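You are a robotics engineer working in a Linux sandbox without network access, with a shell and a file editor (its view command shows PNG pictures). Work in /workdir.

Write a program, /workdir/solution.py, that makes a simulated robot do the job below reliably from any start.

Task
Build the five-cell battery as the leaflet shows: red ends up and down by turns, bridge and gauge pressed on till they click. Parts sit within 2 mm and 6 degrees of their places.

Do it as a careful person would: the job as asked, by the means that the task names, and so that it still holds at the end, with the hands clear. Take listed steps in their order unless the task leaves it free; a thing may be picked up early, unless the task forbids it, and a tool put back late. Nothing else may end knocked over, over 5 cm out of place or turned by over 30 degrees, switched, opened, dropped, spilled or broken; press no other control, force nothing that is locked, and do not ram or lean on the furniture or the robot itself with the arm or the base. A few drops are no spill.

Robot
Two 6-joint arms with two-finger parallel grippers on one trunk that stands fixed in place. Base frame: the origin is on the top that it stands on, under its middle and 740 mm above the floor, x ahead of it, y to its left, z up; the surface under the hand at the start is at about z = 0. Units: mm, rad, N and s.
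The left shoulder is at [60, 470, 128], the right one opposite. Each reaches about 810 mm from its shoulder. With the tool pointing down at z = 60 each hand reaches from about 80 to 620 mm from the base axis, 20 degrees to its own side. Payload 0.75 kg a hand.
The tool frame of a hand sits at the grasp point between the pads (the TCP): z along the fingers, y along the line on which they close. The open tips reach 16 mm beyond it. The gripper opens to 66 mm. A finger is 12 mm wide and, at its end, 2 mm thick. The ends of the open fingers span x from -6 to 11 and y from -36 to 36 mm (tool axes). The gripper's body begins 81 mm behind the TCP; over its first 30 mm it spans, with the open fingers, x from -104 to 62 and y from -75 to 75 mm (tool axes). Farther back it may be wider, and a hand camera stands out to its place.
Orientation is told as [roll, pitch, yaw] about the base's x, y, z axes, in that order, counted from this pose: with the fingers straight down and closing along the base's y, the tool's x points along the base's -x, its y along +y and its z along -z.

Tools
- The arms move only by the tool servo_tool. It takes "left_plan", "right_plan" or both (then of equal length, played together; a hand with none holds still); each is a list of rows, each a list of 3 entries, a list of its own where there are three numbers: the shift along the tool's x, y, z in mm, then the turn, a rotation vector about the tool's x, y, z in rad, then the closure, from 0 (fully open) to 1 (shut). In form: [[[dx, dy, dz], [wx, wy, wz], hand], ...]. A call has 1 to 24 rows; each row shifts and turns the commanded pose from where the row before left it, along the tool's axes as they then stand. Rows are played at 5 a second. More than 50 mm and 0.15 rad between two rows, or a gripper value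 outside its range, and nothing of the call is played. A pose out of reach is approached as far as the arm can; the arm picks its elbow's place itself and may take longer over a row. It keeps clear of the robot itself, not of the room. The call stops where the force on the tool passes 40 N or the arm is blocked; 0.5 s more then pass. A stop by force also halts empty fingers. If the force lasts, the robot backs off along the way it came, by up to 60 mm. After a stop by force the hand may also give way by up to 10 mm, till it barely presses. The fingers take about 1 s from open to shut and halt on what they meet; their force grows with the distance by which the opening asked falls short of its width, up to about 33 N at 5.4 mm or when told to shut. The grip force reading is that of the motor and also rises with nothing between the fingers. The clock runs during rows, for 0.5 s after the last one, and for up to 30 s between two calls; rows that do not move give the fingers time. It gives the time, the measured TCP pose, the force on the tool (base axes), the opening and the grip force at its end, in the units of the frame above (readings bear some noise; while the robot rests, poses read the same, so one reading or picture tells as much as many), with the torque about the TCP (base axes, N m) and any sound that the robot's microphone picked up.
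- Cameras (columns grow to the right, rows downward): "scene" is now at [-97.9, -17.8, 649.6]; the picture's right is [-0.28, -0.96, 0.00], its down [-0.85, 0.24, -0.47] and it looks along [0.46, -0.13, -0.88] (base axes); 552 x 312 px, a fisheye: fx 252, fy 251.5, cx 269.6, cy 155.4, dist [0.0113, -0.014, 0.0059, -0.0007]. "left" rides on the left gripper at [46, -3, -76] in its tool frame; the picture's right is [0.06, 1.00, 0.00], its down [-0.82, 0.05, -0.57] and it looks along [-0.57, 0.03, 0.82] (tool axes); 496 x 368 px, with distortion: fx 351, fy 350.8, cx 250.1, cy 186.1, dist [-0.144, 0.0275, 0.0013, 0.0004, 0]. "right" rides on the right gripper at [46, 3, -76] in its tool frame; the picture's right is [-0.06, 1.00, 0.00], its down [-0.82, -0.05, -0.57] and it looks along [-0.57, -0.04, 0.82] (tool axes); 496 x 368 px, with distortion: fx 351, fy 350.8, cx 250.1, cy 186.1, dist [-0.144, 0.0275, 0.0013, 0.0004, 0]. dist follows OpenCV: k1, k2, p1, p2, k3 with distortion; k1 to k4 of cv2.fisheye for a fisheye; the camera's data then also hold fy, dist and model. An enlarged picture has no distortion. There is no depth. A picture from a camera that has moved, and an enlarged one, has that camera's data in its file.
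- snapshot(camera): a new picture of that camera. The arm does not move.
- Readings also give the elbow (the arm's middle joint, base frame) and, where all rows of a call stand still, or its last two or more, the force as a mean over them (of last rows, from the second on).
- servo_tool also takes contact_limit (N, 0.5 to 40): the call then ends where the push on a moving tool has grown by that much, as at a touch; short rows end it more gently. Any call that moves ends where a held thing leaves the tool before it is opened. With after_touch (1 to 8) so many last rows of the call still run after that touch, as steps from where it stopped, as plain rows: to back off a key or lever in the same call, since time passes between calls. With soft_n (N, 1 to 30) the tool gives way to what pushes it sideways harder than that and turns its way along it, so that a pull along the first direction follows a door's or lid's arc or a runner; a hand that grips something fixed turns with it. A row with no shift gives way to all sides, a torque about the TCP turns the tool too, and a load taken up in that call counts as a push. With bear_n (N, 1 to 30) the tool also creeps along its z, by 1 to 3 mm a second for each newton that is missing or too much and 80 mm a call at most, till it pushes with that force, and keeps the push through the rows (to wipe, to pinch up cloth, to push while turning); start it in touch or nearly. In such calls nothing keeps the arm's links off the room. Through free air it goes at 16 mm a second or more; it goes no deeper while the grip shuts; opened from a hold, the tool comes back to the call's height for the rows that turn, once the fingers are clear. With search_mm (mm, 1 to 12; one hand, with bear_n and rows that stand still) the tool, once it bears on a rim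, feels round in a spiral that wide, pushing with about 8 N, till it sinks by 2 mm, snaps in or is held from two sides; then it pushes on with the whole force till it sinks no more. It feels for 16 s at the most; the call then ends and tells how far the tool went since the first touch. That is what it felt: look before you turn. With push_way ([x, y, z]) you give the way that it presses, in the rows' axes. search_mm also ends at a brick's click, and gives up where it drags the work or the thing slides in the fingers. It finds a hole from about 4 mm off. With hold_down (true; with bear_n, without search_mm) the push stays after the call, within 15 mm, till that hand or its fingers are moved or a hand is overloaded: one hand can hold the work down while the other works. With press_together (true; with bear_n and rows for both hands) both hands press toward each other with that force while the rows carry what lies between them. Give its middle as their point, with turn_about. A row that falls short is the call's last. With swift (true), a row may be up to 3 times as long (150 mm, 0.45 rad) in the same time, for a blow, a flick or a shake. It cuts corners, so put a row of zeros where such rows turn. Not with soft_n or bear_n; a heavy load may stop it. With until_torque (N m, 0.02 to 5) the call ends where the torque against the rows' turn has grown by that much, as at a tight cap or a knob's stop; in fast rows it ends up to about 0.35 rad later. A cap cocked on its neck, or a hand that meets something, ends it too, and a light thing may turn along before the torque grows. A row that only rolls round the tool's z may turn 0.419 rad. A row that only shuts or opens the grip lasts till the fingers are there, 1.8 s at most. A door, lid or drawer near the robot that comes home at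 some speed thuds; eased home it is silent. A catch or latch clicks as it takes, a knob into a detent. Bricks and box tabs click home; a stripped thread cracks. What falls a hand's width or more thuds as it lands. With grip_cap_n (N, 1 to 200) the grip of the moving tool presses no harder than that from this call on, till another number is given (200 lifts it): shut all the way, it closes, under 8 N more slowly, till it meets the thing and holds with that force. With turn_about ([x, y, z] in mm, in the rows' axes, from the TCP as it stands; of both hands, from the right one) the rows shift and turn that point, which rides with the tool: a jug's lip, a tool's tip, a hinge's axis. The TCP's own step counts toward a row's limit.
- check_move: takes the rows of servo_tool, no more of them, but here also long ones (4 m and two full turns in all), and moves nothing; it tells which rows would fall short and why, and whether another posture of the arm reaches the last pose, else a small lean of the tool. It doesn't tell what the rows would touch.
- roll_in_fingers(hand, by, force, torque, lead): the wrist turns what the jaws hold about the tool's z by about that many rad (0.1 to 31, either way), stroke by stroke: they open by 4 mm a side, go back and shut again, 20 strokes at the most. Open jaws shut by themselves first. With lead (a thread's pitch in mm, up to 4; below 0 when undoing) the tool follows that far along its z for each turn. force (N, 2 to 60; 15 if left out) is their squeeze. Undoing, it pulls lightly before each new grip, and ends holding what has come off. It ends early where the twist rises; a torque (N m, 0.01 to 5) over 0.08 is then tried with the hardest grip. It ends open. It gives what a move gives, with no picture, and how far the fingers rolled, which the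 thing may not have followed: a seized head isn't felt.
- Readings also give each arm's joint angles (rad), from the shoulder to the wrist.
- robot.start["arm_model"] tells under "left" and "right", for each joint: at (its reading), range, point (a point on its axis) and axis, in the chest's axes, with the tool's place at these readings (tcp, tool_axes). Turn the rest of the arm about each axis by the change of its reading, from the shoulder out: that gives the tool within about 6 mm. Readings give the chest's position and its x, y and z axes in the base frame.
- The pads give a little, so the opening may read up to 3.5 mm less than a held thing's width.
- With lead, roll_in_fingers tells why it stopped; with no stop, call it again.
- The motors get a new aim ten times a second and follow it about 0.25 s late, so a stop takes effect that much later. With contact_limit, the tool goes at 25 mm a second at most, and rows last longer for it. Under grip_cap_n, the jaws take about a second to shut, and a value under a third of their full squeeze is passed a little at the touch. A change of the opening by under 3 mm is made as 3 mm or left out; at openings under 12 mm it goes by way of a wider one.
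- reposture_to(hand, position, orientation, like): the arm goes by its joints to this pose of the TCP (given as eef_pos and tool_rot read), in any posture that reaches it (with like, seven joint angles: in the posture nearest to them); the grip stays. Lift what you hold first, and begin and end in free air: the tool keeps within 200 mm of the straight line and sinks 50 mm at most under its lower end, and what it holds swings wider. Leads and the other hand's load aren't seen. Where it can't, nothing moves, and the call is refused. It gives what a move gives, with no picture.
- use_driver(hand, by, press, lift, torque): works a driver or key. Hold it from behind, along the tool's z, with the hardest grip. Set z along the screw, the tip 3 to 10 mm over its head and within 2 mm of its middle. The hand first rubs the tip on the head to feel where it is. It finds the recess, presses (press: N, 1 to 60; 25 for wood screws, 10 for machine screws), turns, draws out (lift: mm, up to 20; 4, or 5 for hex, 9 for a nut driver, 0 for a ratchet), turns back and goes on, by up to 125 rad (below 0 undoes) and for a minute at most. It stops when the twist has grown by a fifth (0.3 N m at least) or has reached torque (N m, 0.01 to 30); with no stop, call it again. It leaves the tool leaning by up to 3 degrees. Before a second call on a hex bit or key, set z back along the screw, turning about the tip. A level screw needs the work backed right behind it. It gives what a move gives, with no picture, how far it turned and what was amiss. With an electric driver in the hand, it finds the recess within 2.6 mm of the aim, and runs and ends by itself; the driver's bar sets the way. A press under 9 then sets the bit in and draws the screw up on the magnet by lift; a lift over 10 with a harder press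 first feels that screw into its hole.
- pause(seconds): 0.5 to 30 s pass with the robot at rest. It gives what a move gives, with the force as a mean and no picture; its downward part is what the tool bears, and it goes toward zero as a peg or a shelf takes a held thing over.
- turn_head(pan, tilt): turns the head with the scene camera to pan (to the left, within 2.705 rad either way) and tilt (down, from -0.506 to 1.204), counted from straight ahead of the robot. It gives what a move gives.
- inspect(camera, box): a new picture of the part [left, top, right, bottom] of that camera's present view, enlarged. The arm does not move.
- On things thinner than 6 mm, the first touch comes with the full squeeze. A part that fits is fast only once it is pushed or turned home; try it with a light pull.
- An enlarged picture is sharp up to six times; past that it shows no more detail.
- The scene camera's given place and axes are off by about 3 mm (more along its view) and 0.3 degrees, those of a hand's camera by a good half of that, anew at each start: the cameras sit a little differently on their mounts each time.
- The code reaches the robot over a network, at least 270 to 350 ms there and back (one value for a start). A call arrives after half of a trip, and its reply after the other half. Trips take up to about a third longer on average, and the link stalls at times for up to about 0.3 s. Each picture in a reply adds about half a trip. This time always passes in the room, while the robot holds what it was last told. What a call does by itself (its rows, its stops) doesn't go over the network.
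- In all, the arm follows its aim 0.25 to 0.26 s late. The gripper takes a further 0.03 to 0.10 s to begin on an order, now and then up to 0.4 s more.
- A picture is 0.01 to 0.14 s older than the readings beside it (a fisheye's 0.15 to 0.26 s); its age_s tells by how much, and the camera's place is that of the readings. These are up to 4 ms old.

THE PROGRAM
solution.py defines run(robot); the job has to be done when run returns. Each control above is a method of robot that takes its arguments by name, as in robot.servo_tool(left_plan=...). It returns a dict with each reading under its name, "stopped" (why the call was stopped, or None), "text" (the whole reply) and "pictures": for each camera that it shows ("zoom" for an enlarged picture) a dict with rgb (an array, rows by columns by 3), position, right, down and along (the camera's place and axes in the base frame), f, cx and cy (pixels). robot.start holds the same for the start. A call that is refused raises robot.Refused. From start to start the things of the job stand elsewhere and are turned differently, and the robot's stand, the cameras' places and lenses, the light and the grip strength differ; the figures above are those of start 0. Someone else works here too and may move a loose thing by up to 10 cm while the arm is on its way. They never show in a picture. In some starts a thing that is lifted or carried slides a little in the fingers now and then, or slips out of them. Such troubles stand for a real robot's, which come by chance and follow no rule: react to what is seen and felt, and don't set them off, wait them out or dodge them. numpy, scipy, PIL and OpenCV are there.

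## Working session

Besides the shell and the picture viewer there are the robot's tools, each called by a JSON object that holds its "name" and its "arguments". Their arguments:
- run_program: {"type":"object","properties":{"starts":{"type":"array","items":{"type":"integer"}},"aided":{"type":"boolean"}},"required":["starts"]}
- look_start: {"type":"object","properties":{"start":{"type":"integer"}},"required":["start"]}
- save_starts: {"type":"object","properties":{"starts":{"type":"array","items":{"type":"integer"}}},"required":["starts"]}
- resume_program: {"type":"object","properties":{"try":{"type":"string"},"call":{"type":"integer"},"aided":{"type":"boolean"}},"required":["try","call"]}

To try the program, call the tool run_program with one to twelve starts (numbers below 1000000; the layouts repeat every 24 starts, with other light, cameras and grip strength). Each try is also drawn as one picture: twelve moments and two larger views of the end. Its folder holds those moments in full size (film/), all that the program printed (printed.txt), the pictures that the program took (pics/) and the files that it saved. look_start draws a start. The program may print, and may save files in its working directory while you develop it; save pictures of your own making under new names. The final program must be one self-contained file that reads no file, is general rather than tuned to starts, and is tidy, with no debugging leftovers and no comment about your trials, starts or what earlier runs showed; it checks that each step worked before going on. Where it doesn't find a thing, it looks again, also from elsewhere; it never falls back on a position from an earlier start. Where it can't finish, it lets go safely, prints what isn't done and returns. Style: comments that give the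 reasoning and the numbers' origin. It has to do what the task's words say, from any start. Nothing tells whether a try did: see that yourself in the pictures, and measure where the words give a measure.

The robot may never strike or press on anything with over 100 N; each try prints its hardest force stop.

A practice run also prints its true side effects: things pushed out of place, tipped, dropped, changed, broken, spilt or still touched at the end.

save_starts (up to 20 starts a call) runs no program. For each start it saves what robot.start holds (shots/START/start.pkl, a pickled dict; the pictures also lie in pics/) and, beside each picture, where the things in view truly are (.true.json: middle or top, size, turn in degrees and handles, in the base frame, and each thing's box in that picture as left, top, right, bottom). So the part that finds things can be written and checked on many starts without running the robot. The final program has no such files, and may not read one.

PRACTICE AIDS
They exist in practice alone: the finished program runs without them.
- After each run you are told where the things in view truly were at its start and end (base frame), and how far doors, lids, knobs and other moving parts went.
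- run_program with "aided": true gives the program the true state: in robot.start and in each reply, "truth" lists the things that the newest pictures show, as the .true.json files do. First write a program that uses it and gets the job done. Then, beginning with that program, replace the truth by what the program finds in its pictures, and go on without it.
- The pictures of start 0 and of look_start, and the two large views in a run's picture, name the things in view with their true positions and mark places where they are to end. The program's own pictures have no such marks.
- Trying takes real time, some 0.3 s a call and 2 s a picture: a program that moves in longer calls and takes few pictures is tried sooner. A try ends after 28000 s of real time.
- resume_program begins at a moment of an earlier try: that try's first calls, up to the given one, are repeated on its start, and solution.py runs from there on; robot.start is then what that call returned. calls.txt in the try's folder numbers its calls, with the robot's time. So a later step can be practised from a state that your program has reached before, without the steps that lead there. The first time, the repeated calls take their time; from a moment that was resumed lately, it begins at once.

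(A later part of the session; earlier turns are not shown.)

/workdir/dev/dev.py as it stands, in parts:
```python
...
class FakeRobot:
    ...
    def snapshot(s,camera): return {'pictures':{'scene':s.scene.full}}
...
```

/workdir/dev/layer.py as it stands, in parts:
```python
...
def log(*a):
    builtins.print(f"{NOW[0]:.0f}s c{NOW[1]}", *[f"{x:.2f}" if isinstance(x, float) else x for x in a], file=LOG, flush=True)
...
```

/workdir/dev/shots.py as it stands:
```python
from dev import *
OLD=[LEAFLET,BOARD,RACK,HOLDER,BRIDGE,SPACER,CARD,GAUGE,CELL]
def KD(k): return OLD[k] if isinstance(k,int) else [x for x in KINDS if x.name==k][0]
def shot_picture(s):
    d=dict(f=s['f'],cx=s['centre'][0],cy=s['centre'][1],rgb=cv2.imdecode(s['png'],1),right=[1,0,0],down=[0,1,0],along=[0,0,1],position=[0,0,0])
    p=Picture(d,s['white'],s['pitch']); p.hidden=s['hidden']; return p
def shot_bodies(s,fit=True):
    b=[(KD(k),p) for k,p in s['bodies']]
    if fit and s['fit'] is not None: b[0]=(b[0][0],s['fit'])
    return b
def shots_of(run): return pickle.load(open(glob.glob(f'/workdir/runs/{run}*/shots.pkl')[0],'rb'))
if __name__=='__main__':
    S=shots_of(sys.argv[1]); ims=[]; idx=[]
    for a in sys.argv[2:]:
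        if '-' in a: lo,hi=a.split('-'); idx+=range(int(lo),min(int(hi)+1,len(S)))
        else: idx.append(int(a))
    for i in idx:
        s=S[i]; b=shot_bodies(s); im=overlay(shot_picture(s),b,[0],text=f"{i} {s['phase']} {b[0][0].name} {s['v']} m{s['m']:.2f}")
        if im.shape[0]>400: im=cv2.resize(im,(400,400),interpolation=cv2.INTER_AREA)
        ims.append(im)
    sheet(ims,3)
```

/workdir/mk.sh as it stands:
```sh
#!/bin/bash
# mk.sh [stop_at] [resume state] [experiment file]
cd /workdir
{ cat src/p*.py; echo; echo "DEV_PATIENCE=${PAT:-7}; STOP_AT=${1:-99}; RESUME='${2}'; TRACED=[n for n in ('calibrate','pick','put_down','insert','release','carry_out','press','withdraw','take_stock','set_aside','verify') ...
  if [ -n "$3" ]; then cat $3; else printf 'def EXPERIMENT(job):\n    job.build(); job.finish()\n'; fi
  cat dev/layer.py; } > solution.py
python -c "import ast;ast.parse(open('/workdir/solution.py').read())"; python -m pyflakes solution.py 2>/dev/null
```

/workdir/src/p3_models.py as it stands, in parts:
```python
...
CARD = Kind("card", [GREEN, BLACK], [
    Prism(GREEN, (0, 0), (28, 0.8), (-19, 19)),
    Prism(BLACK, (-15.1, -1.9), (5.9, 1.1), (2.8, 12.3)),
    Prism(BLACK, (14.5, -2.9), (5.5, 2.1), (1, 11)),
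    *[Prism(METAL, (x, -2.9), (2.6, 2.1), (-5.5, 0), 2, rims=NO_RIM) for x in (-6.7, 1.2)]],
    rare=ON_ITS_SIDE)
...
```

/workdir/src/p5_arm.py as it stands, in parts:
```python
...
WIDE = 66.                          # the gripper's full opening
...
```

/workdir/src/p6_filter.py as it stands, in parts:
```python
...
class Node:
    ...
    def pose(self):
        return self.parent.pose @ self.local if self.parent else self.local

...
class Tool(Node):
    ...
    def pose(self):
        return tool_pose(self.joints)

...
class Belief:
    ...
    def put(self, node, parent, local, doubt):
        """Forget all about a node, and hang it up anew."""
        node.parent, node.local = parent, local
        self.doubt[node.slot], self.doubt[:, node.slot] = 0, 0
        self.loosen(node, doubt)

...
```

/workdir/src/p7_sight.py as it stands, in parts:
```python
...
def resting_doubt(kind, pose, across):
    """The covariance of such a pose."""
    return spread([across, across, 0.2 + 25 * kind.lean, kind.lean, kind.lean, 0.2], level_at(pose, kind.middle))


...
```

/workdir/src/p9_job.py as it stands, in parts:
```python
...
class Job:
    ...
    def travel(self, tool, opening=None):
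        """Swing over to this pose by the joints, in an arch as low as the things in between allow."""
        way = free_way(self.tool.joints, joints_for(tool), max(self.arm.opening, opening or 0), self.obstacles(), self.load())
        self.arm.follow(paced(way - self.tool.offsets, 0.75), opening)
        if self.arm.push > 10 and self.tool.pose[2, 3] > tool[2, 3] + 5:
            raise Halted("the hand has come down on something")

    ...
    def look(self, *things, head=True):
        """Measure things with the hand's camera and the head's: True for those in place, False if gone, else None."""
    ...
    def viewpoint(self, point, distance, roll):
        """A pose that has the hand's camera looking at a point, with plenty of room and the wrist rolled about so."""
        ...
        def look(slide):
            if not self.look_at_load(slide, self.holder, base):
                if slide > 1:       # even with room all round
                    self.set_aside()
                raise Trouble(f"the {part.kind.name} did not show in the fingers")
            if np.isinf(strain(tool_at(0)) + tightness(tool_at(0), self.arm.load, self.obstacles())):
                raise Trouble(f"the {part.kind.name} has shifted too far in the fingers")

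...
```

{"name": "resume_program", "arguments": {"try": "030_start30", "call": 30}}

```text
start 30: the program ran to its end; ended at 108 s after 35 calls; force stops 0; side effects: none; picture: runs/032_start30/film.png
truly, at the start (base frame, mm): cell holder middle [260.0, -249.0, 39.0], turned 176.0 degrees; green protection card middle [224.0, -375.0, 25.0], turned -89.0 degrees; purple lithium cell middle [233.0, 15.0, 15.0], turned 158.0 degrees; purple lithium cell middle [262.0, 60.0, 39.0], turned -90.0 degrees; purple lithium cell middle [322.0, -50.0, 15.0], turned -105.0 degrees; purple lithium cell middle [318.0, 35.0, 39.0], turned -90.0 degrees; purple lithium cell middle [246.0, -123.0, 9.0], turned 91.0 degrees; orange cell spacer middle [287.0, -414.0, 11.0], turned -89.0 degrees; orange contact bridge middle [371.0, -449.0, 18.0], turned 64.0 degrees; charge gauge module middle [223.0, -435.0, 15.0], turned 82.0 degrees; blue workshop t-shirt middle [328.0, 308.0, 44.0], its own corners (two of the hem, then the upper outer ends) [[422.0, 316.0, 4.0], [318.0, 288.0, 2.0], [408.0, 436.0, 12.0], [397.0, 248.0, 1.0]], the middle of its top edge [217.0, 340.0, 4.0], 12% lying open; pack parts board middle [292.0, -414.0, 10.0], turned -89.0 degrees; lamp test box middle [485.0, 735.0, 48.0], turned -90.0 degrees; yellow test lead middle [305.0, 739.0, 3.0]; blue test lead middle [230.0, 739.0, 3.0]; battery leaflet middle [553.0, -245.0, 133.0], turned -87.0 degrees
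truly, at the end (base frame, mm): cell holder middle [260.0, -249.0, 39.0], turned 176.0 degrees; green protection card middle [143.0, -71.0, 3.0], turned 92.0 degrees; purple lithium cell middle [233.0, 15.0, 15.0], turned 158.0 degrees; purple lithium cell middle [262.0, 60.0, 39.0], turned -90.0 degrees; purple lithium cell middle [322.0, -50.0, 15.0], turned -105.0 degrees; purple lithium cell middle [318.0, 35.0, 39.0], turned -90.0 degrees; purple lithium cell middle [246.0, -123.0, 9.0], turned 91.0 degrees; orange cell spacer middle [284.0, -414.0, 11.0], turned -89.0 degrees; orange contact bridge middle [367.0, -449.0, 18.0], turned 64.0 degrees; charge gauge module middle [220.0, -435.0, 15.0], turned 82.0 degrees; cell rack board middle [290.0, 10.0, 11.0], turned -90.0 degrees; blue workshop t-shirt middle [328.0, 308.0, 44.0], its own corners (two of the hem, then the upper outer ends) [[422.0, 316.0, 4.0], [318.0, 288.0, 2.0], [408.0, 436.0, 12.0], [397.0, 248.0, 1.0]], the middle of its top edge [217.0, 340.0, 4.0], 12% lying open; lamp test box middle [485.0, 735.0, 48.0], turned -90.0 degrees; yellow test lead middle [305.0, 739.0, 3.0]; pack parts board middle [288.0, -414.0, 10.0], turned -89.0 degrees; blue test lead middle [230.0, 739.0, 3.0]
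```

```bash
cd /workdir; grep -v "follow n" runs/032_start30/log.txt | cut -c1-170 | tail -22; cd dev; python shots.py 032_start30 13-18
```

```text
93s c48   #2 head leaflet True m0.92 q0.85 n1 moved [ 3.1 -0.4 -0.8] [-1.1  2.2 -0.9] sig [3.7 1.9 5.2]
93s c49   #3 head parts board True m0.93 q0.86 n1 moved [ 0.5 -3.  -0.7] [ 0.1  0.  -0.2] sig [3.3 3.4 2. ]
93s c50   #4 head rack True m0.89 q0.83 n1 moved [ 0.  -1.1  1.7] [-0.1  0.   0. ] sig [3.1 3.4 2. ]
93s c51   #5 head holder True m0.94 q0.88 n1 moved [-3.2  1.6 -4.9] [0.3 0.6 0.1] sig [3.2 3.1 1.8]
93s c52   #6 head bridge True m0.96 q0.94 n1 moved [-0.5  7.   3.7] [ 0.1 -0.3  0.3] sig [3.1 3.6 2.1]
93s c53   #7 head spacer True m0.97 q0.94 n1 moved [-1.9 -4.6  3.3] [-0.4  0.3  0.1] sig [3.2 3.2 2.1]
93s c54   #8 head cell True m0.86 q0.74 n1 moved [-3.2 -6.2  0.8] [0.2 0.  0. ] sig [3.3 2.2 3.1]
93s c55   #9 head cell True m0.99 q0.98 n1 moved [ -2.3 -14.7   7.1] [ 0.1 -0.  -0. ] sig [3.  2.1 3.2]
93s c56   #10 head cell True m0.98 q0.96 n1 moved [-0.6 -4.2 -2.9] [ 0.2 -0.  -0. ] sig [3.  2.1 3.3]
93s c57   #11 head cell True m0.90 q0.97 n1 moved [ 2.6 -4.8  7.8] [ 1.1  0.3 -0.1] sig [3.2 3.3 2.2]
93s c58   #12 head cell True m0.87 q0.89 n1 moved [ 3.  -2.3  5.2] [0.  0.4 0. ] sig [3.3 3.2 2.2]
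93s c59   #13 head gauge True m0.96 q0.96 n1 moved [-3.5 -0.6 -5.5] [-0.1  0.  -0.2] sig [3.2 3.3 2.1]
93s c60   #14 head card False m0.19 q0.10 n6 moved [-0.9 -0.7 -1.8] [ 0.5 -0.3  1.3] sig [1.5 1.2 2. ]
93s c62   #15 head card True m0.92 q0.99 n1 moved [ 0.   0.5 -0.1] [-0.1  0.1  0.4] sig [20.1  5.4 19.9]
93s c62 TROUBLE card [[ -0.05  -0.16   0.99 145.56]
 [  1.    -0.04   0.05 -70.41]
 [  0.03   0.99   0.16   6.06]
 [  0.     0.     0.     1.  ]]
107s c64   #16 head card True m0.91 q0.98 n1 moved [ 0.1  1.7 -0.5] [-0.1 -0.1 -0.5] sig [0.4 2.  0.6]
107s c65   #17 hand card True m0.65 q0.74 n31 moved [-0.6  0.4  1.7] [ 0.8 -0.6  0.2] sig [2.7 2.6 3.3]
107s c65 STATE c65 after call 65
107s c65 END real 109.25 cpu 7.38
```

View /workdir/tmp/a.png

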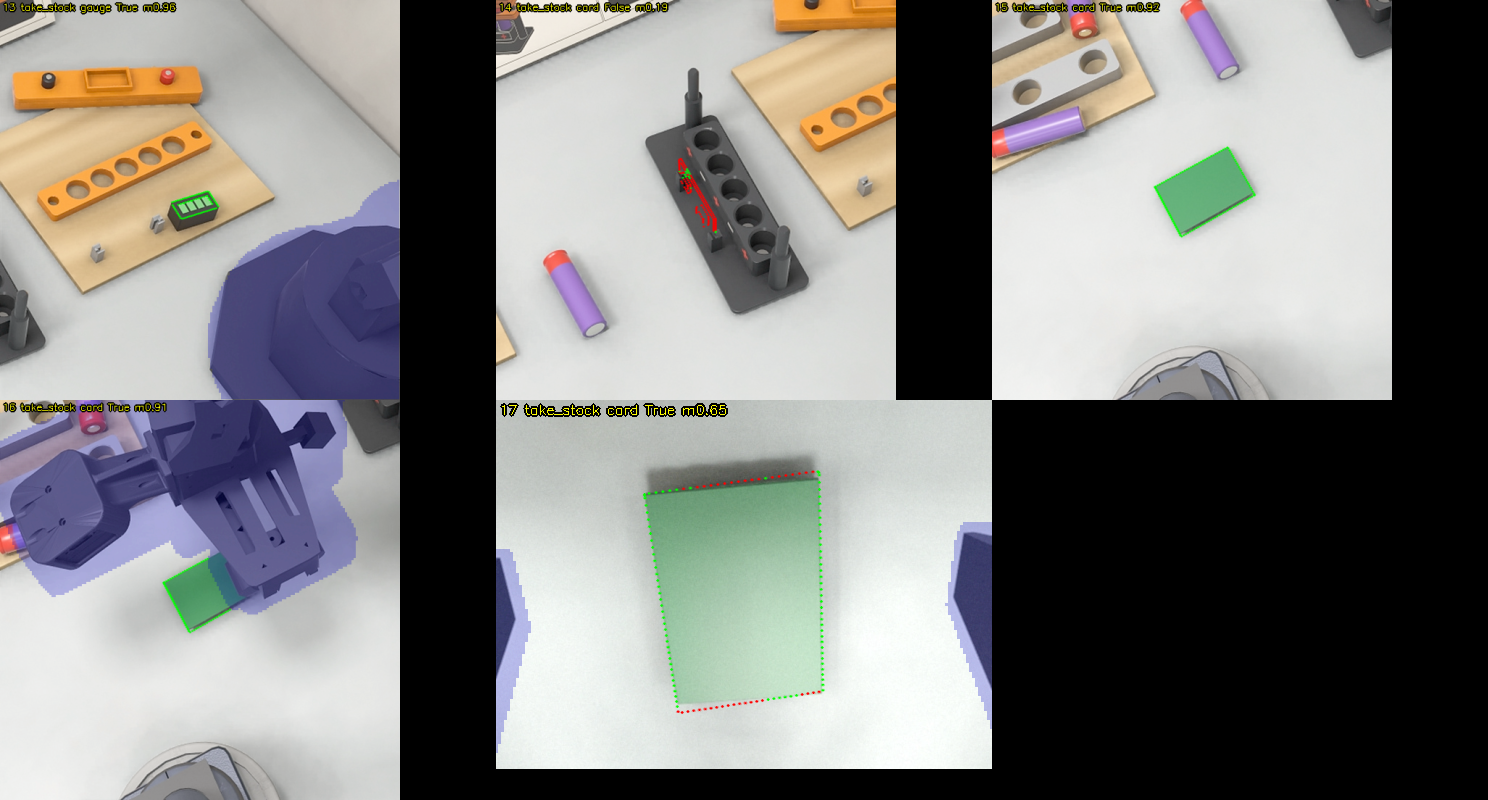

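```bash
cd /workdir; cat > tmp/e2.py <<'EOF'
def EXPERIMENT(job):
    part = job.sight.things[-2]
    log("TROUBLE", [t for t in job.arm.robot.snapshot(camera="right")["truth"] if "card" in t["name"]])
    for roll in (0, 1.3, -1.3):
        job.travel(job.viewpoint(part.pose[:3, 3], 140, roll), WIDE)
        job.sight.put(part, None, part.pose, resting_doubt(CARD, part.pose, 5))
        job.look(part, head=False)
        log("TROUBLE", part.pose[2], part.pose[:2, 3])
EOF
./mk.sh 99 /workdir/runs/032_start30/state_c65.pkl tmp/e2.py; head -3 runs/032_start30/calls.txt; tail -2 runs/032_start30/calls.txt
```

```text
1 1.2 s turn_head
2 1.5 s snapshot
3 1.9 s inspect
64 107.4 s inspect
65 107.9 s inspect
```

{"name": "resume_program", "arguments": {"try": "032_start30", "call": 65, "aided": true}}

```text
start 30: the program ran to its end; ended at 122 s after 7 calls; force stops 0; side effects: none; picture: runs/033_start30/film.png
truly, at the start (base frame, mm): cell holder middle [260.0, -249.0, 39.0], turned 176.0 degrees; green protection card middle [224.0, -375.0, 25.0], turned -89.0 degrees; purple lithium cell middle [233.0, 15.0, 15.0], turned 158.0 degrees; purple lithium cell middle [262.0, 60.0, 39.0], turned -90.0 degrees; purple lithium cell middle [322.0, -50.0, 15.0], turned -105.0 degrees; purple lithium cell middle [318.0, 35.0, 39.0], turned -90.0 degrees; purple lithium cell middle [246.0, -123.0, 9.0], turned 91.0 degrees; orange cell spacer middle [287.0, -414.0, 11.0], turned -89.0 degrees; orange contact bridge middle [371.0, -449.0, 18.0], turned 64.0 degrees; charge gauge module middle [223.0, -435.0, 15.0], turned 82.0 degrees; blue workshop t-shirt middle [328.0, 308.0, 44.0], its own corners (two of the hem, then the upper outer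 ends) [[422.0, 316.0, 4.0], [318.0, 288.0, 2.0], [408.0, 436.0, 12.0], [397.0, 248.0, 1.0]], the middle of its top edge [217.0, 340.0, 4.0], 12% lying open; pack parts board middle [292.0, -414.0, 10.0], turned -89.0 degrees; lamp test box middle [485.0, 735.0, 48.0], turned -90.0 degrees; yellow test lead middle [305.0, 739.0, 3.0]; blue test lead middle [230.0, 739.0, 3.0]; battery leaflet middle [553.0, -245.0, 133.0], turned -87.0 degrees
truly, at the end (base frame, mm): cell holder middle [260.0, -249.0, 39.0], turned 176.0 degrees; green protection card middle [143.0, -71.0, 3.0], turned 92.0 degrees; purple lithium cell middle [233.0, 15.0, 15.0], turned 158.0 degrees; purple lithium cell middle [262.0, 60.0, 39.0], turned -90.0 degrees; purple lithium cell middle [322.0, -50.0, 15.0], turned -105.0 degrees; purple lithium cell middle [318.0, 35.0, 39.0], turned -90.0 degrees; purple lithium cell middle [246.0, -123.0, 9.0], turned 91.0 degrees; orange cell spacer middle [284.0, -414.0, 11.0], turned -89.0 degrees; orange contact bridge middle [367.0, -449.0, 18.0], turned 64.0 degrees; charge gauge module middle [220.0, -435.0, 15.0], turned 82.0 degrees; cell rack board middle [290.0, 10.0, 11.0], turned -90.0 degrees; blue workshop t-shirt middle [328.0, 308.0, 44.0], its own corners (two of the hem, then the upper outer ends) [[422.0, 316.0, 4.0], [318.0, 288.0, 2.0], [408.0, 436.0, 12.0], [397.0, 248.0, 1.0]], the middle of its top edge [217.0, 340.0, 4.0], 12% lying open; lamp test box middle [485.0, 735.0, 48.0], turned -90.0 degrees; yellow test lead middle [305.0, 739.0, 3.0]; pack parts board middle [288.0, -414.0, 10.0], turned -89.0 degrees; blue test lead middle [230.0, 739.0, 3.0]
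```

```bash
cd /workdir; grep -v "follow n" runs/033_start30/log.txt | cut -c1-250 | tail -22; cd dev; python shots.py 033_start30 0-3
```

```text
0s c66 TROUBLE [{'name': 'green protection card', 'centre': [143.0, -71.0, 3.0], 'size': [56.0, 6.0, 38.0], 'yaw': 92.0, 'tilt': 90, 'foot_top_z': [0.0, 6.0]}]
112s c68   #0 hand card True m0.95 q0.99 n1 moved [ 0.3 -1.1  0.4] [ 7.7 -0.1 -1.1] sig [5.4 4.6 5.6]
112s c68 TROUBLE [0.01 1.   0.01 5.44] [145.9  -69.66]
116s c70   #1 hand card True m0.96 q0.99 n1 moved [-0.1 -0.   0.2] [0.5 0.1 0.3] sig [5.5 4.5 5.6]
116s c70 TROUBLE [0.02 1.   0.   5.42] [146.04 -69.75]
122s c72   #2 hand card True m0.74 q0.88 n82 moved [ 0.2  0.3 -0.3] [-0.3 -0.3 -1. ] sig [5.6 4.5 5.6]
122s c72 TROUBLE [-0.    1.    0.01  5.64] [145.78 -69.58]
122s c72 END real 73.27 cpu 3.26
```

View /workdir/tmp/a.png

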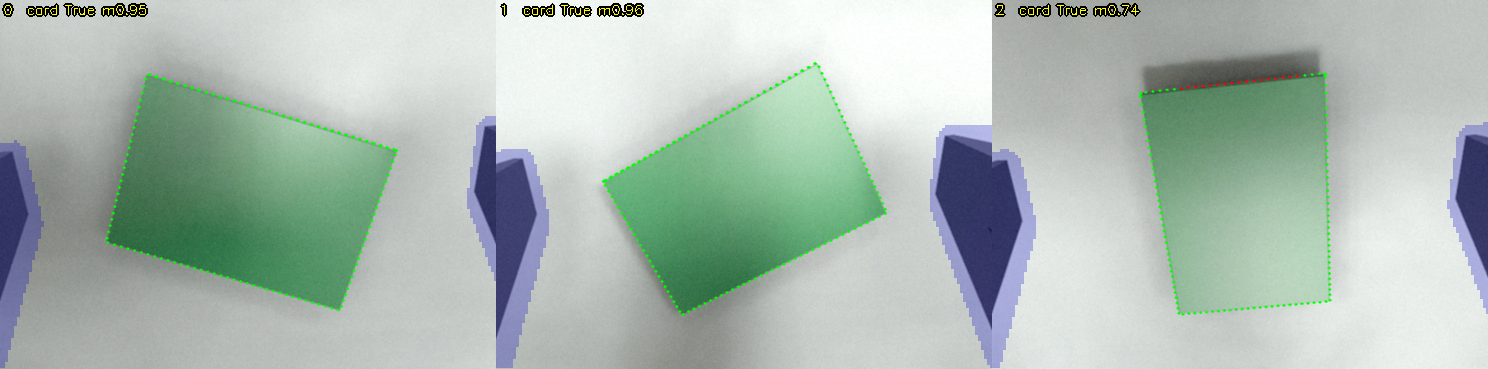

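```bash
cd /workdir; ls; wc -l src/*.py; cat mk.sh; cat src/p1*.py src/p2*.py src/p3*.py
```

```text
bak
dev
mk.sh
mont.py
ov.sh
pics
runs
shots
solution.py
src
start0
survey
tmp
   95 src/p1_geometry.py
  125 src/p2_shapes.py
   72 src/p3_models.py
  269 src/p4_vision.py
  177 src/p5_arm.py
  102 src/p6_filter.py
  249 src/p7_sight.py
  197 src/p8_plan.py
  466 src/p9_job.py
 1752 total
#!/bin/bash
# mk.sh [stop_at] [resume state] [experiment file]
cd /workdir
{ cat src/p*.py; echo; echo "DEV_PATIENCE=${PAT:-7}; STOP_AT=${1:-99}; RESUME='${2}'; TRACED=[n for n in ('calibrate','pick','put_down','insert','release','carry_out','press','withdraw','take_stock','set_aside','verify') if hasattr(Job,n)]"
  if [ -n "$3" ]; then cat $3; else printf 'def EXPERIMENT(job):\n    job.build(); job.finish()\n'; fi
  cat dev/layer.py; } > solution.py
python -c "import ast;ast.parse(open('/workdir/solution.py').read())"; python -m pyflakes solution.py 2>/dev/null
"""Build the five-cell battery with the right arm.

Every thing on the bench has a model made of boxes and cylinders. Its edges are fitted to the
pictures, and one Kalman filter turns these fits into the poses of the things and into the
errors of the arm's joints and of both cameras. Each part is looked at before it is gripped,
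again in the fingers, and once more in its place. Units: mm, rad, N and s.
"""
import re
from collections import namedtuple
from contextlib import contextmanager
from itertools import groupby, product
from operator import itemgetter

import cv2
import numpy as np
from scipy.signal import fftconvolve
from scipy.sparse.csgraph import dijkstra
from scipy.spatial.transform import Rotation

first = itemgetter(0)


class Trouble(Exception):
    """A step did not go as it should; the bench has to be looked over again."""


class Halted(Trouble):
    """The arm did not get to the end of a move."""


class Dropped(Trouble):
    """The part has left the fingers."""


# ---------------------------------------------------------------- poses, as 4 x 4 matrices

def frame(rotation=np.eye(3), origin=(0, 0, 0)):
    pose = np.eye(4)
    pose[:3, :3], pose[:3, 3] = rotation, origin
    return pose


def shift(x=0, y=0, z=0):
    return frame(origin=(x, y, z))


def turn(x=0, y=0, z=0):
    return frame(cv2.Rodrigues(np.array([x, y, z], float))[0])


def inv(pose):
    return frame(pose[:3, :3].T, -pose[:3, :3].T @ pose[:3, 3])


def apply(pose, points):
    return np.asarray(points, float) @ pose[:3, :3].T + pose[:3, 3]


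def step(x):
    """The pose of a twist: three shifts, then a rotation vector."""
    return shift(*x[:3]) @ turn(*x[3:])


def twist(pose):
    return np.r_[pose[:3, 3], Rotation.from_matrix(pose[:3, :3]).as_rotvec()]


def adjoint(pose):
    """Carries a small twist from the axes of `pose` into those that `pose` is given in."""
    rotation = pose[:3, :3]
    return np.block([[rotation, np.cross(pose[:3, 3], rotation.T).T], [np.zeros((3, 3)), rotation]])


def spread(sigmas, axes=np.eye(4)):
    """Covariance of a pose whose six errors are independent along `axes`, given in its own frame."""
    carry = adjoint(axes)
    return carry @ np.diag(np.square(sigmas)) @ carry.T


def level_at(pose, point):
    """The bench's axes at a point of a thing, in the thing's frame."""
    return inv(pose) @ frame(origin=apply(pose, point))


def lifted(pose, height):
    return shift(z=height) @ pose


def circle(count):
    return np.linspace(0, 2 * np.pi, count, endpoint=False)


BALL = np.array([way / np.linalg.norm(way) for way in np.array(list(product((-1, 0, 1), repeat=3))) if way.any()])


# ---------------------------------------------------------------- shapes

TABLE, BLACK, ORANGE, PURPLE, RED, GREEN, WOOD, GREY, METAL, PAPER = range(10)
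EDGE_GAP = 1.5                      # between the points at which an edge is looked for


class Prism:
    """An upright box or cylinder in its thing's frame, less its holes.

    `rims` tells which of its lower and upper rim are sharp enough to measure by.
    """

    def __init__(self, paint, middle, half, z, corner=0., holes=(), rims=(True, True)):
        self.paint, self.z, self.corner, self.holes, self.sharp = paint, z, corner, holes, rims
        self.middle, self.half = np.array(middle, float), np.array(half, float)
        self.round = corner >= max(half)

    def span(self, origin, rays):
        """Where each ray (a column) enters and leaves the prism, and through which faces."""
        a, b = (self.z[0] - origin[2]) / rays[2], (self.z[1] - origin[2]) / rays[2]
        enter, leave = np.minimum(a, b), np.maximum(a, b)
        face_in, face_out = np.zeros((2, len(a)), int)
        start = origin[:2] - self.middle
        if self.round:
            norm = rays[0] ** 2 + rays[1] ** 2
            nearest = -(start @ rays[:2]) / norm
            square = nearest ** 2 - (start @ start - self.corner ** 2) / norm
            chord = np.sqrt(np.maximum(square, 0))
            slabs = [(np.where(square > 0, nearest - chord, np.inf), nearest + chord)]
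        else:
            ends = [((-h - s) / r, (h - s) / r) for h, s, r in zip(self.half, start, rays)]
            slabs = [(np.minimum(a, b), np.maximum(a, b)) for a, b in ends]
        for face, (a, b) in enumerate(slabs, 1):
            face_in[a > enter], face_out[b < leave] = face, face
            enter, leave = np.maximum(enter, a), np.minimum(leave, b)
        return enter, leave, face_in, face_out

    def hit(self, origin, rays):
        enter, leave, face, _ = self.span(origin, rays)
        for k, hole in enumerate(self.holes, 1):
            a, b, _, wall = hole.span(origin, rays)
            inside = (a <= enter + 1e-6) & (b > enter)
            enter, face = np.where(inside, b, enter), np.where(inside, wall + 3 * k, face)
        return np.where((enter < leave - 1e-6) & (enter > 0), enter, np.inf), face

    def outline(self, gap):
        """Points round the prism's footprint, and its direction at each."""
        if self.round:
            angle = circle(max(12, int(2 * np.pi * self.corner / gap)))
            out = np.c_[np.cos(angle), np.sin(angle)]
            return self.middle + self.corner * out, out[:, ::-1] * [-1, 1]
        points, along = [], []
        for out in np.array([(1, 0), (-1, 0), (0, 1), (0, -1)]):
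            length = self.half @ abs(out[::-1]) - max(self.corner, 0.4)
            for s in np.linspace(-length, length, max(2, int(2 * length / gap))):
                points.append(self.middle + out * self.half + s * out[::-1])
                along.append(out[::-1])
        return np.array(points), np.array(along)

    def rims(self):
        """Rows of a point on a sharp rim and the rim's direction there."""
        points, along = self.outline(EDGE_GAP)
        flat = np.zeros(len(points))
        own = [np.c_[points, flat + z, along, flat] for z, sharp in zip(self.z, self.sharp) if sharp]
        return own + [rim for hole in self.holes for rim in hole.rims()]

    def uprights(self, eye):
        """The same for a box's upright edges, or for a cylinder's outline as seen from `eye`."""
        low, high = self.z
        if high - low < 3 or (self.corner > 1 and not self.round):
            return []
        if self.round:
            sight = eye[:2] - self.middle
            wide = np.arccos(min(1, self.corner / np.hypot(*sight)))
            angle = np.arctan2(sight[1], sight[0]) + np.array([wide, -wide])
            feet = self.middle + self.corner * np.c_[np.cos(angle), np.sin(angle)]
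        else:
            feet = self.middle + (self.half - 0.3 * self.corner) * list(product((1, -1), repeat=2))
        heights = np.linspace(low + 1, high - 1, int((high - low) / EDGE_GAP))
        return [np.array([(*foot, z, 0, 0, 1) for foot in feet for z in heights])]

    def moved(self, pose):
        """The same prism in a frame whose axes are parallel to its own, or opposite."""
        ends = apply(pose, [(*self.middle, z) for z in self.z])
        order = 1 if pose[2, 2] > 0 else -1
        return Prism(self.paint, ends[0, :2], self.half, ends[::order, 2], self.corner,
                     [hole.moved(pose) for hole in self.holes], self.sharp[::order])

    def distance(self, points):
        """How far each point is from the prism, its holes filled; below 0 inside it."""
        side = abs(points[:, :2] - self.middle) - self.half + self.corner
        side = np.hypot(*np.maximum(side, 0).T) + np.minimum(side.max(1), 0) - self.corner
        up = np.maximum(self.z[0] - points[:, 2], points[:, 2] - self.z[1])
        return np.hypot(np.maximum(side, 0), np.maximum(up, 0)) + np.minimum(np.maximum(side, up), 0)


def disc(paint, middle, radius, z, **more):
    return Prism(paint, middle, (radius, radius), z, radius, **more)


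class Kind:
    """The model of a thing: its prisms, the colours that betray it and the ways it can rest.

    The rare ways are believed only where they fit a picture better by a tenth. `lean` is how far it
    may be from level as it rests: a loose part may lie over a board's edge.
    """

    def __init__(self, name, colours, prisms, rests=(np.eye(4),), rare=(), lean=0.15):
        self.name, self.colours, self.prisms, self.lean = name, colours, prisms, lean
        self.rests = [(rest, 1) for rest in rests] + [(rest, 0.9) for rest in rare]
        self.rims = np.vstack([rim for prism in prisms for rim in prism.rims()])
        low = np.min([[*(p.middle - p.half), p.z[0]] for p in prisms], 0)
        high = np.max([[*(p.middle + p.half), p.z[1]] for p in prisms], 0)
        self.corners = np.array(list(product(*zip(low, high))))
        self.middle, self.half, self.radius = (low + high) / 2, (high - low) / 2, np.linalg.norm(high - low) / 2
        self.skin = np.array([(*point, z) for p in prisms for point in p.outline(6)[0]
                              for z in np.linspace(*p.z, 2 + int((p.z[1] - p.z[0]) / 12))])

    def edges(self, eye):
        return np.vstack([self.rims] + [edge for prism in self.prisms for edge in prism.uprights(eye)])

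    def distance(self, points):
        return np.min([prism.distance(points) for prism in self.prisms], 0)


# ---------------------------------------------------------------- the things, as measured in close-ups

# In the finished battery all these frames are parallel: x along the row of cells, the card on the -y side.
SOCKETS = [(24 * k, 0) for k in range(-2, 3)]
POSTS = [(-72, 0), (72, 0)]
BASE_TOP = 6                        # of the two wooden boards and of the holder's plate
BEVEL = 1.0                         # their lower edges show this far above the table
LEVEL = 1e-3
UPPER_RIM, NO_RIM = (False, True), (False, False)
UPRIGHT, OVERTURNED = np.eye(4), turn(x=np.pi)
ON_ITS_SIDE = turn(x=np.pi / 2), turn(x=-np.pi / 2)

HOLDER = Kind("holder", [BLACK], [
    Prism(BLACK, (0, -8.1), (81.8, 29.8), (BEVEL, BASE_TOP), 5),
    Prism(BLACK, (0, 0), (62, 14), (BASE_TOP, 26), 3,
          [disc(None, at, radius, z, rims=UPPER_RIM) for radius, z in ((11, (24.6, 26)), (9.5, (BASE_TOP, 24.6)))
           for at in SOCKETS]),
    *[disc(METAL, at, 5, (BASE_TOP, 6.3), rims=UPPER_RIM) for at in SOCKETS],
    *[disc(BLACK, at, 6.4, (BASE_TOP, 48.3)) for at in POSTS],
    *[disc(BLACK, at, 3.9, (48.3, 77), rims=NO_RIM) for at in POSTS],
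    *[Prism(BLACK, (x, -28), (3.2, 4), (BASE_TOP, 24.6)) for x in (-28.25, 28.25)]],
    lean=LEVEL)
CARD = Kind("card", [GREEN, BLACK], [
    Prism(GREEN, (0, 0), (28, 0.8), (-19, 19)),
    Prism(BLACK, (-15.1, -1.9), (5.9, 1.1), (2.8, 12.3)),
    Prism(BLACK, (14.5, -2.9), (5.5, 2.1), (1, 11)),
    *[Prism(METAL, (x, -2.9), (2.6, 2.1), (-5.5, 0), 2, rims=NO_RIM) for x in (-6.7, 1.2)]],
    rare=ON_ITS_SIDE)
CELL = Kind("cell", [PURPLE, RED], [
    disc(PURPLE, (0, 0), 9.1, (-31.9, 20.1)),
    disc(RED, (0, 0), 9.1, (20.1, 31.8), rims=UPPER_RIM),
    disc(METAL, (0, 0), 4.6, (31.8, 32.4), rims=UPPER_RIM),
    disc(METAL, (0, 0), 6.9, (-32.3, -31.9), rims=(True, False))],
    (UPRIGHT, OVERTURNED, ON_ITS_SIDE[0]))
SPACER = Kind("spacer", [ORANGE], [
    Prism(ORANGE, (0, 0), (80, 14), (-4, 4), 4,
          [disc(None, at, 10, (-4, 4)) for at in SOCKETS] + [disc(None, at, 4.5, (-4, 4)) for at in POSTS])])
BRIDGE = Kind("bridge", [ORANGE, RED], [
    Prism(ORANGE, (0, 0), (81.7, 15.8), (-6.4, 7), 4),
    Prism(ORANGE, (0, 0), (19.5, 11.6), (7, 12.2), 0, [Prism(None, (0, 0), (17.4, 9.4), (7, 12.2))]),
    *[disc(paint, (x, 0), 5.85, (7, 15.1)) for paint, x in ((RED, -52), (BLACK, 52))],
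    *[disc(METAL, (x, 0), 2.4, (15.1, 16.3), rims=UPPER_RIM) for x in (-52, 52)]],
    rare=(OVERTURNED, *ON_ITS_SIDE))
GAUGE = Kind("gauge", [BLACK, GREEN], [
    Prism(BLACK, (0, 0), (17, 8.85), (-8.35, 8.35), 1),
    *[Prism(GREEN, (7.06 * k, 0), (2.7, 4.55), (8.35, 8.95), rims=UPPER_RIM) for k in (-1.5, -0.5, 0.5, 1.5)]],
    (UPRIGHT, ON_ITS_SIDE[0]), (turn(x=np.pi / 4), OVERTURNED, turn(y=np.pi / 2)))
# Turned so, a part keeps its outline and differs only in its colours.
LOOK_ALIKES = {CARD: [turn(z=np.pi)], CELL: [OVERTURNED], BRIDGE: [turn(z=np.pi)], GAUGE: [OVERTURNED, *ON_ITS_SIDE]}
RACK = Kind("rack", [WOOD], [
    Prism(WOOD, (0, 0), (80, 65), (BEVEL, BASE_TOP)),
    *[Prism(GREY, (0, y), (xs[-1] + 16.5, 14), (BASE_TOP, 21.7), 4,
            [disc(None, (x, y), 10.2, (BASE_TOP, 21.7), rims=UPPER_RIM) for x in xs])
      for y, xs in ((-28, (-50, 0, 50)), (28, (-25, 25)))]],
    lean=LEVEL)
BOARD = Kind("parts board", [WOOD], [
    Prism(WOOD, (0, 0), (95, 85), (BEVEL, BASE_TOP)),
    *[Prism(GREY, (x, -67), (3.2, 4), (BASE_TOP, 20)) for x in (-68.3, -11.7)]],
    lean=LEVEL)
# The leaflet is an A3 sheet on a stand. It is known by its large drawing of the battery from above.
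LEAFLET = Kind("leaflet", [ORANGE, BLACK], [
    Prism(PAPER, (0, 148.5), (210, 148.5), (-3, 0)),
    Prism(BLACK, (101.5, 46), (92.5, 34), (0, 0.1), 6, rims=UPPER_RIM),
    Prism(ORANGE, (101.5, 55), (92.5, 18), (0.1, 0.2), 4, rims=UPPER_RIM),
    Prism(BLACK, (101.5, 55), (20, 11), (0.2, 0.3), rims=UPPER_RIM)],
    (turn(x=np.radians(62)),), lean=0.03)
ARM_BASE = [Kind("arm's base", [], [disc(BLACK, (60, -470), radius, (0, top))]) for radius, top in ((110, 18), (74, 80), (52, 150))]
KEEP_OUT = Kind("zone round the base", [], [disc(BLACK, (60, -470), 110, (-50, 87))])      # as check_move tells it
FIXTURES = ARM_BASE + [Kind("mast", [], [disc(GREY, (0, 0), 55, (0, 650))]),
                       Kind("wall", [], [Prism(PAPER, (300, -750), (600, 100), (0, 900))])]
```

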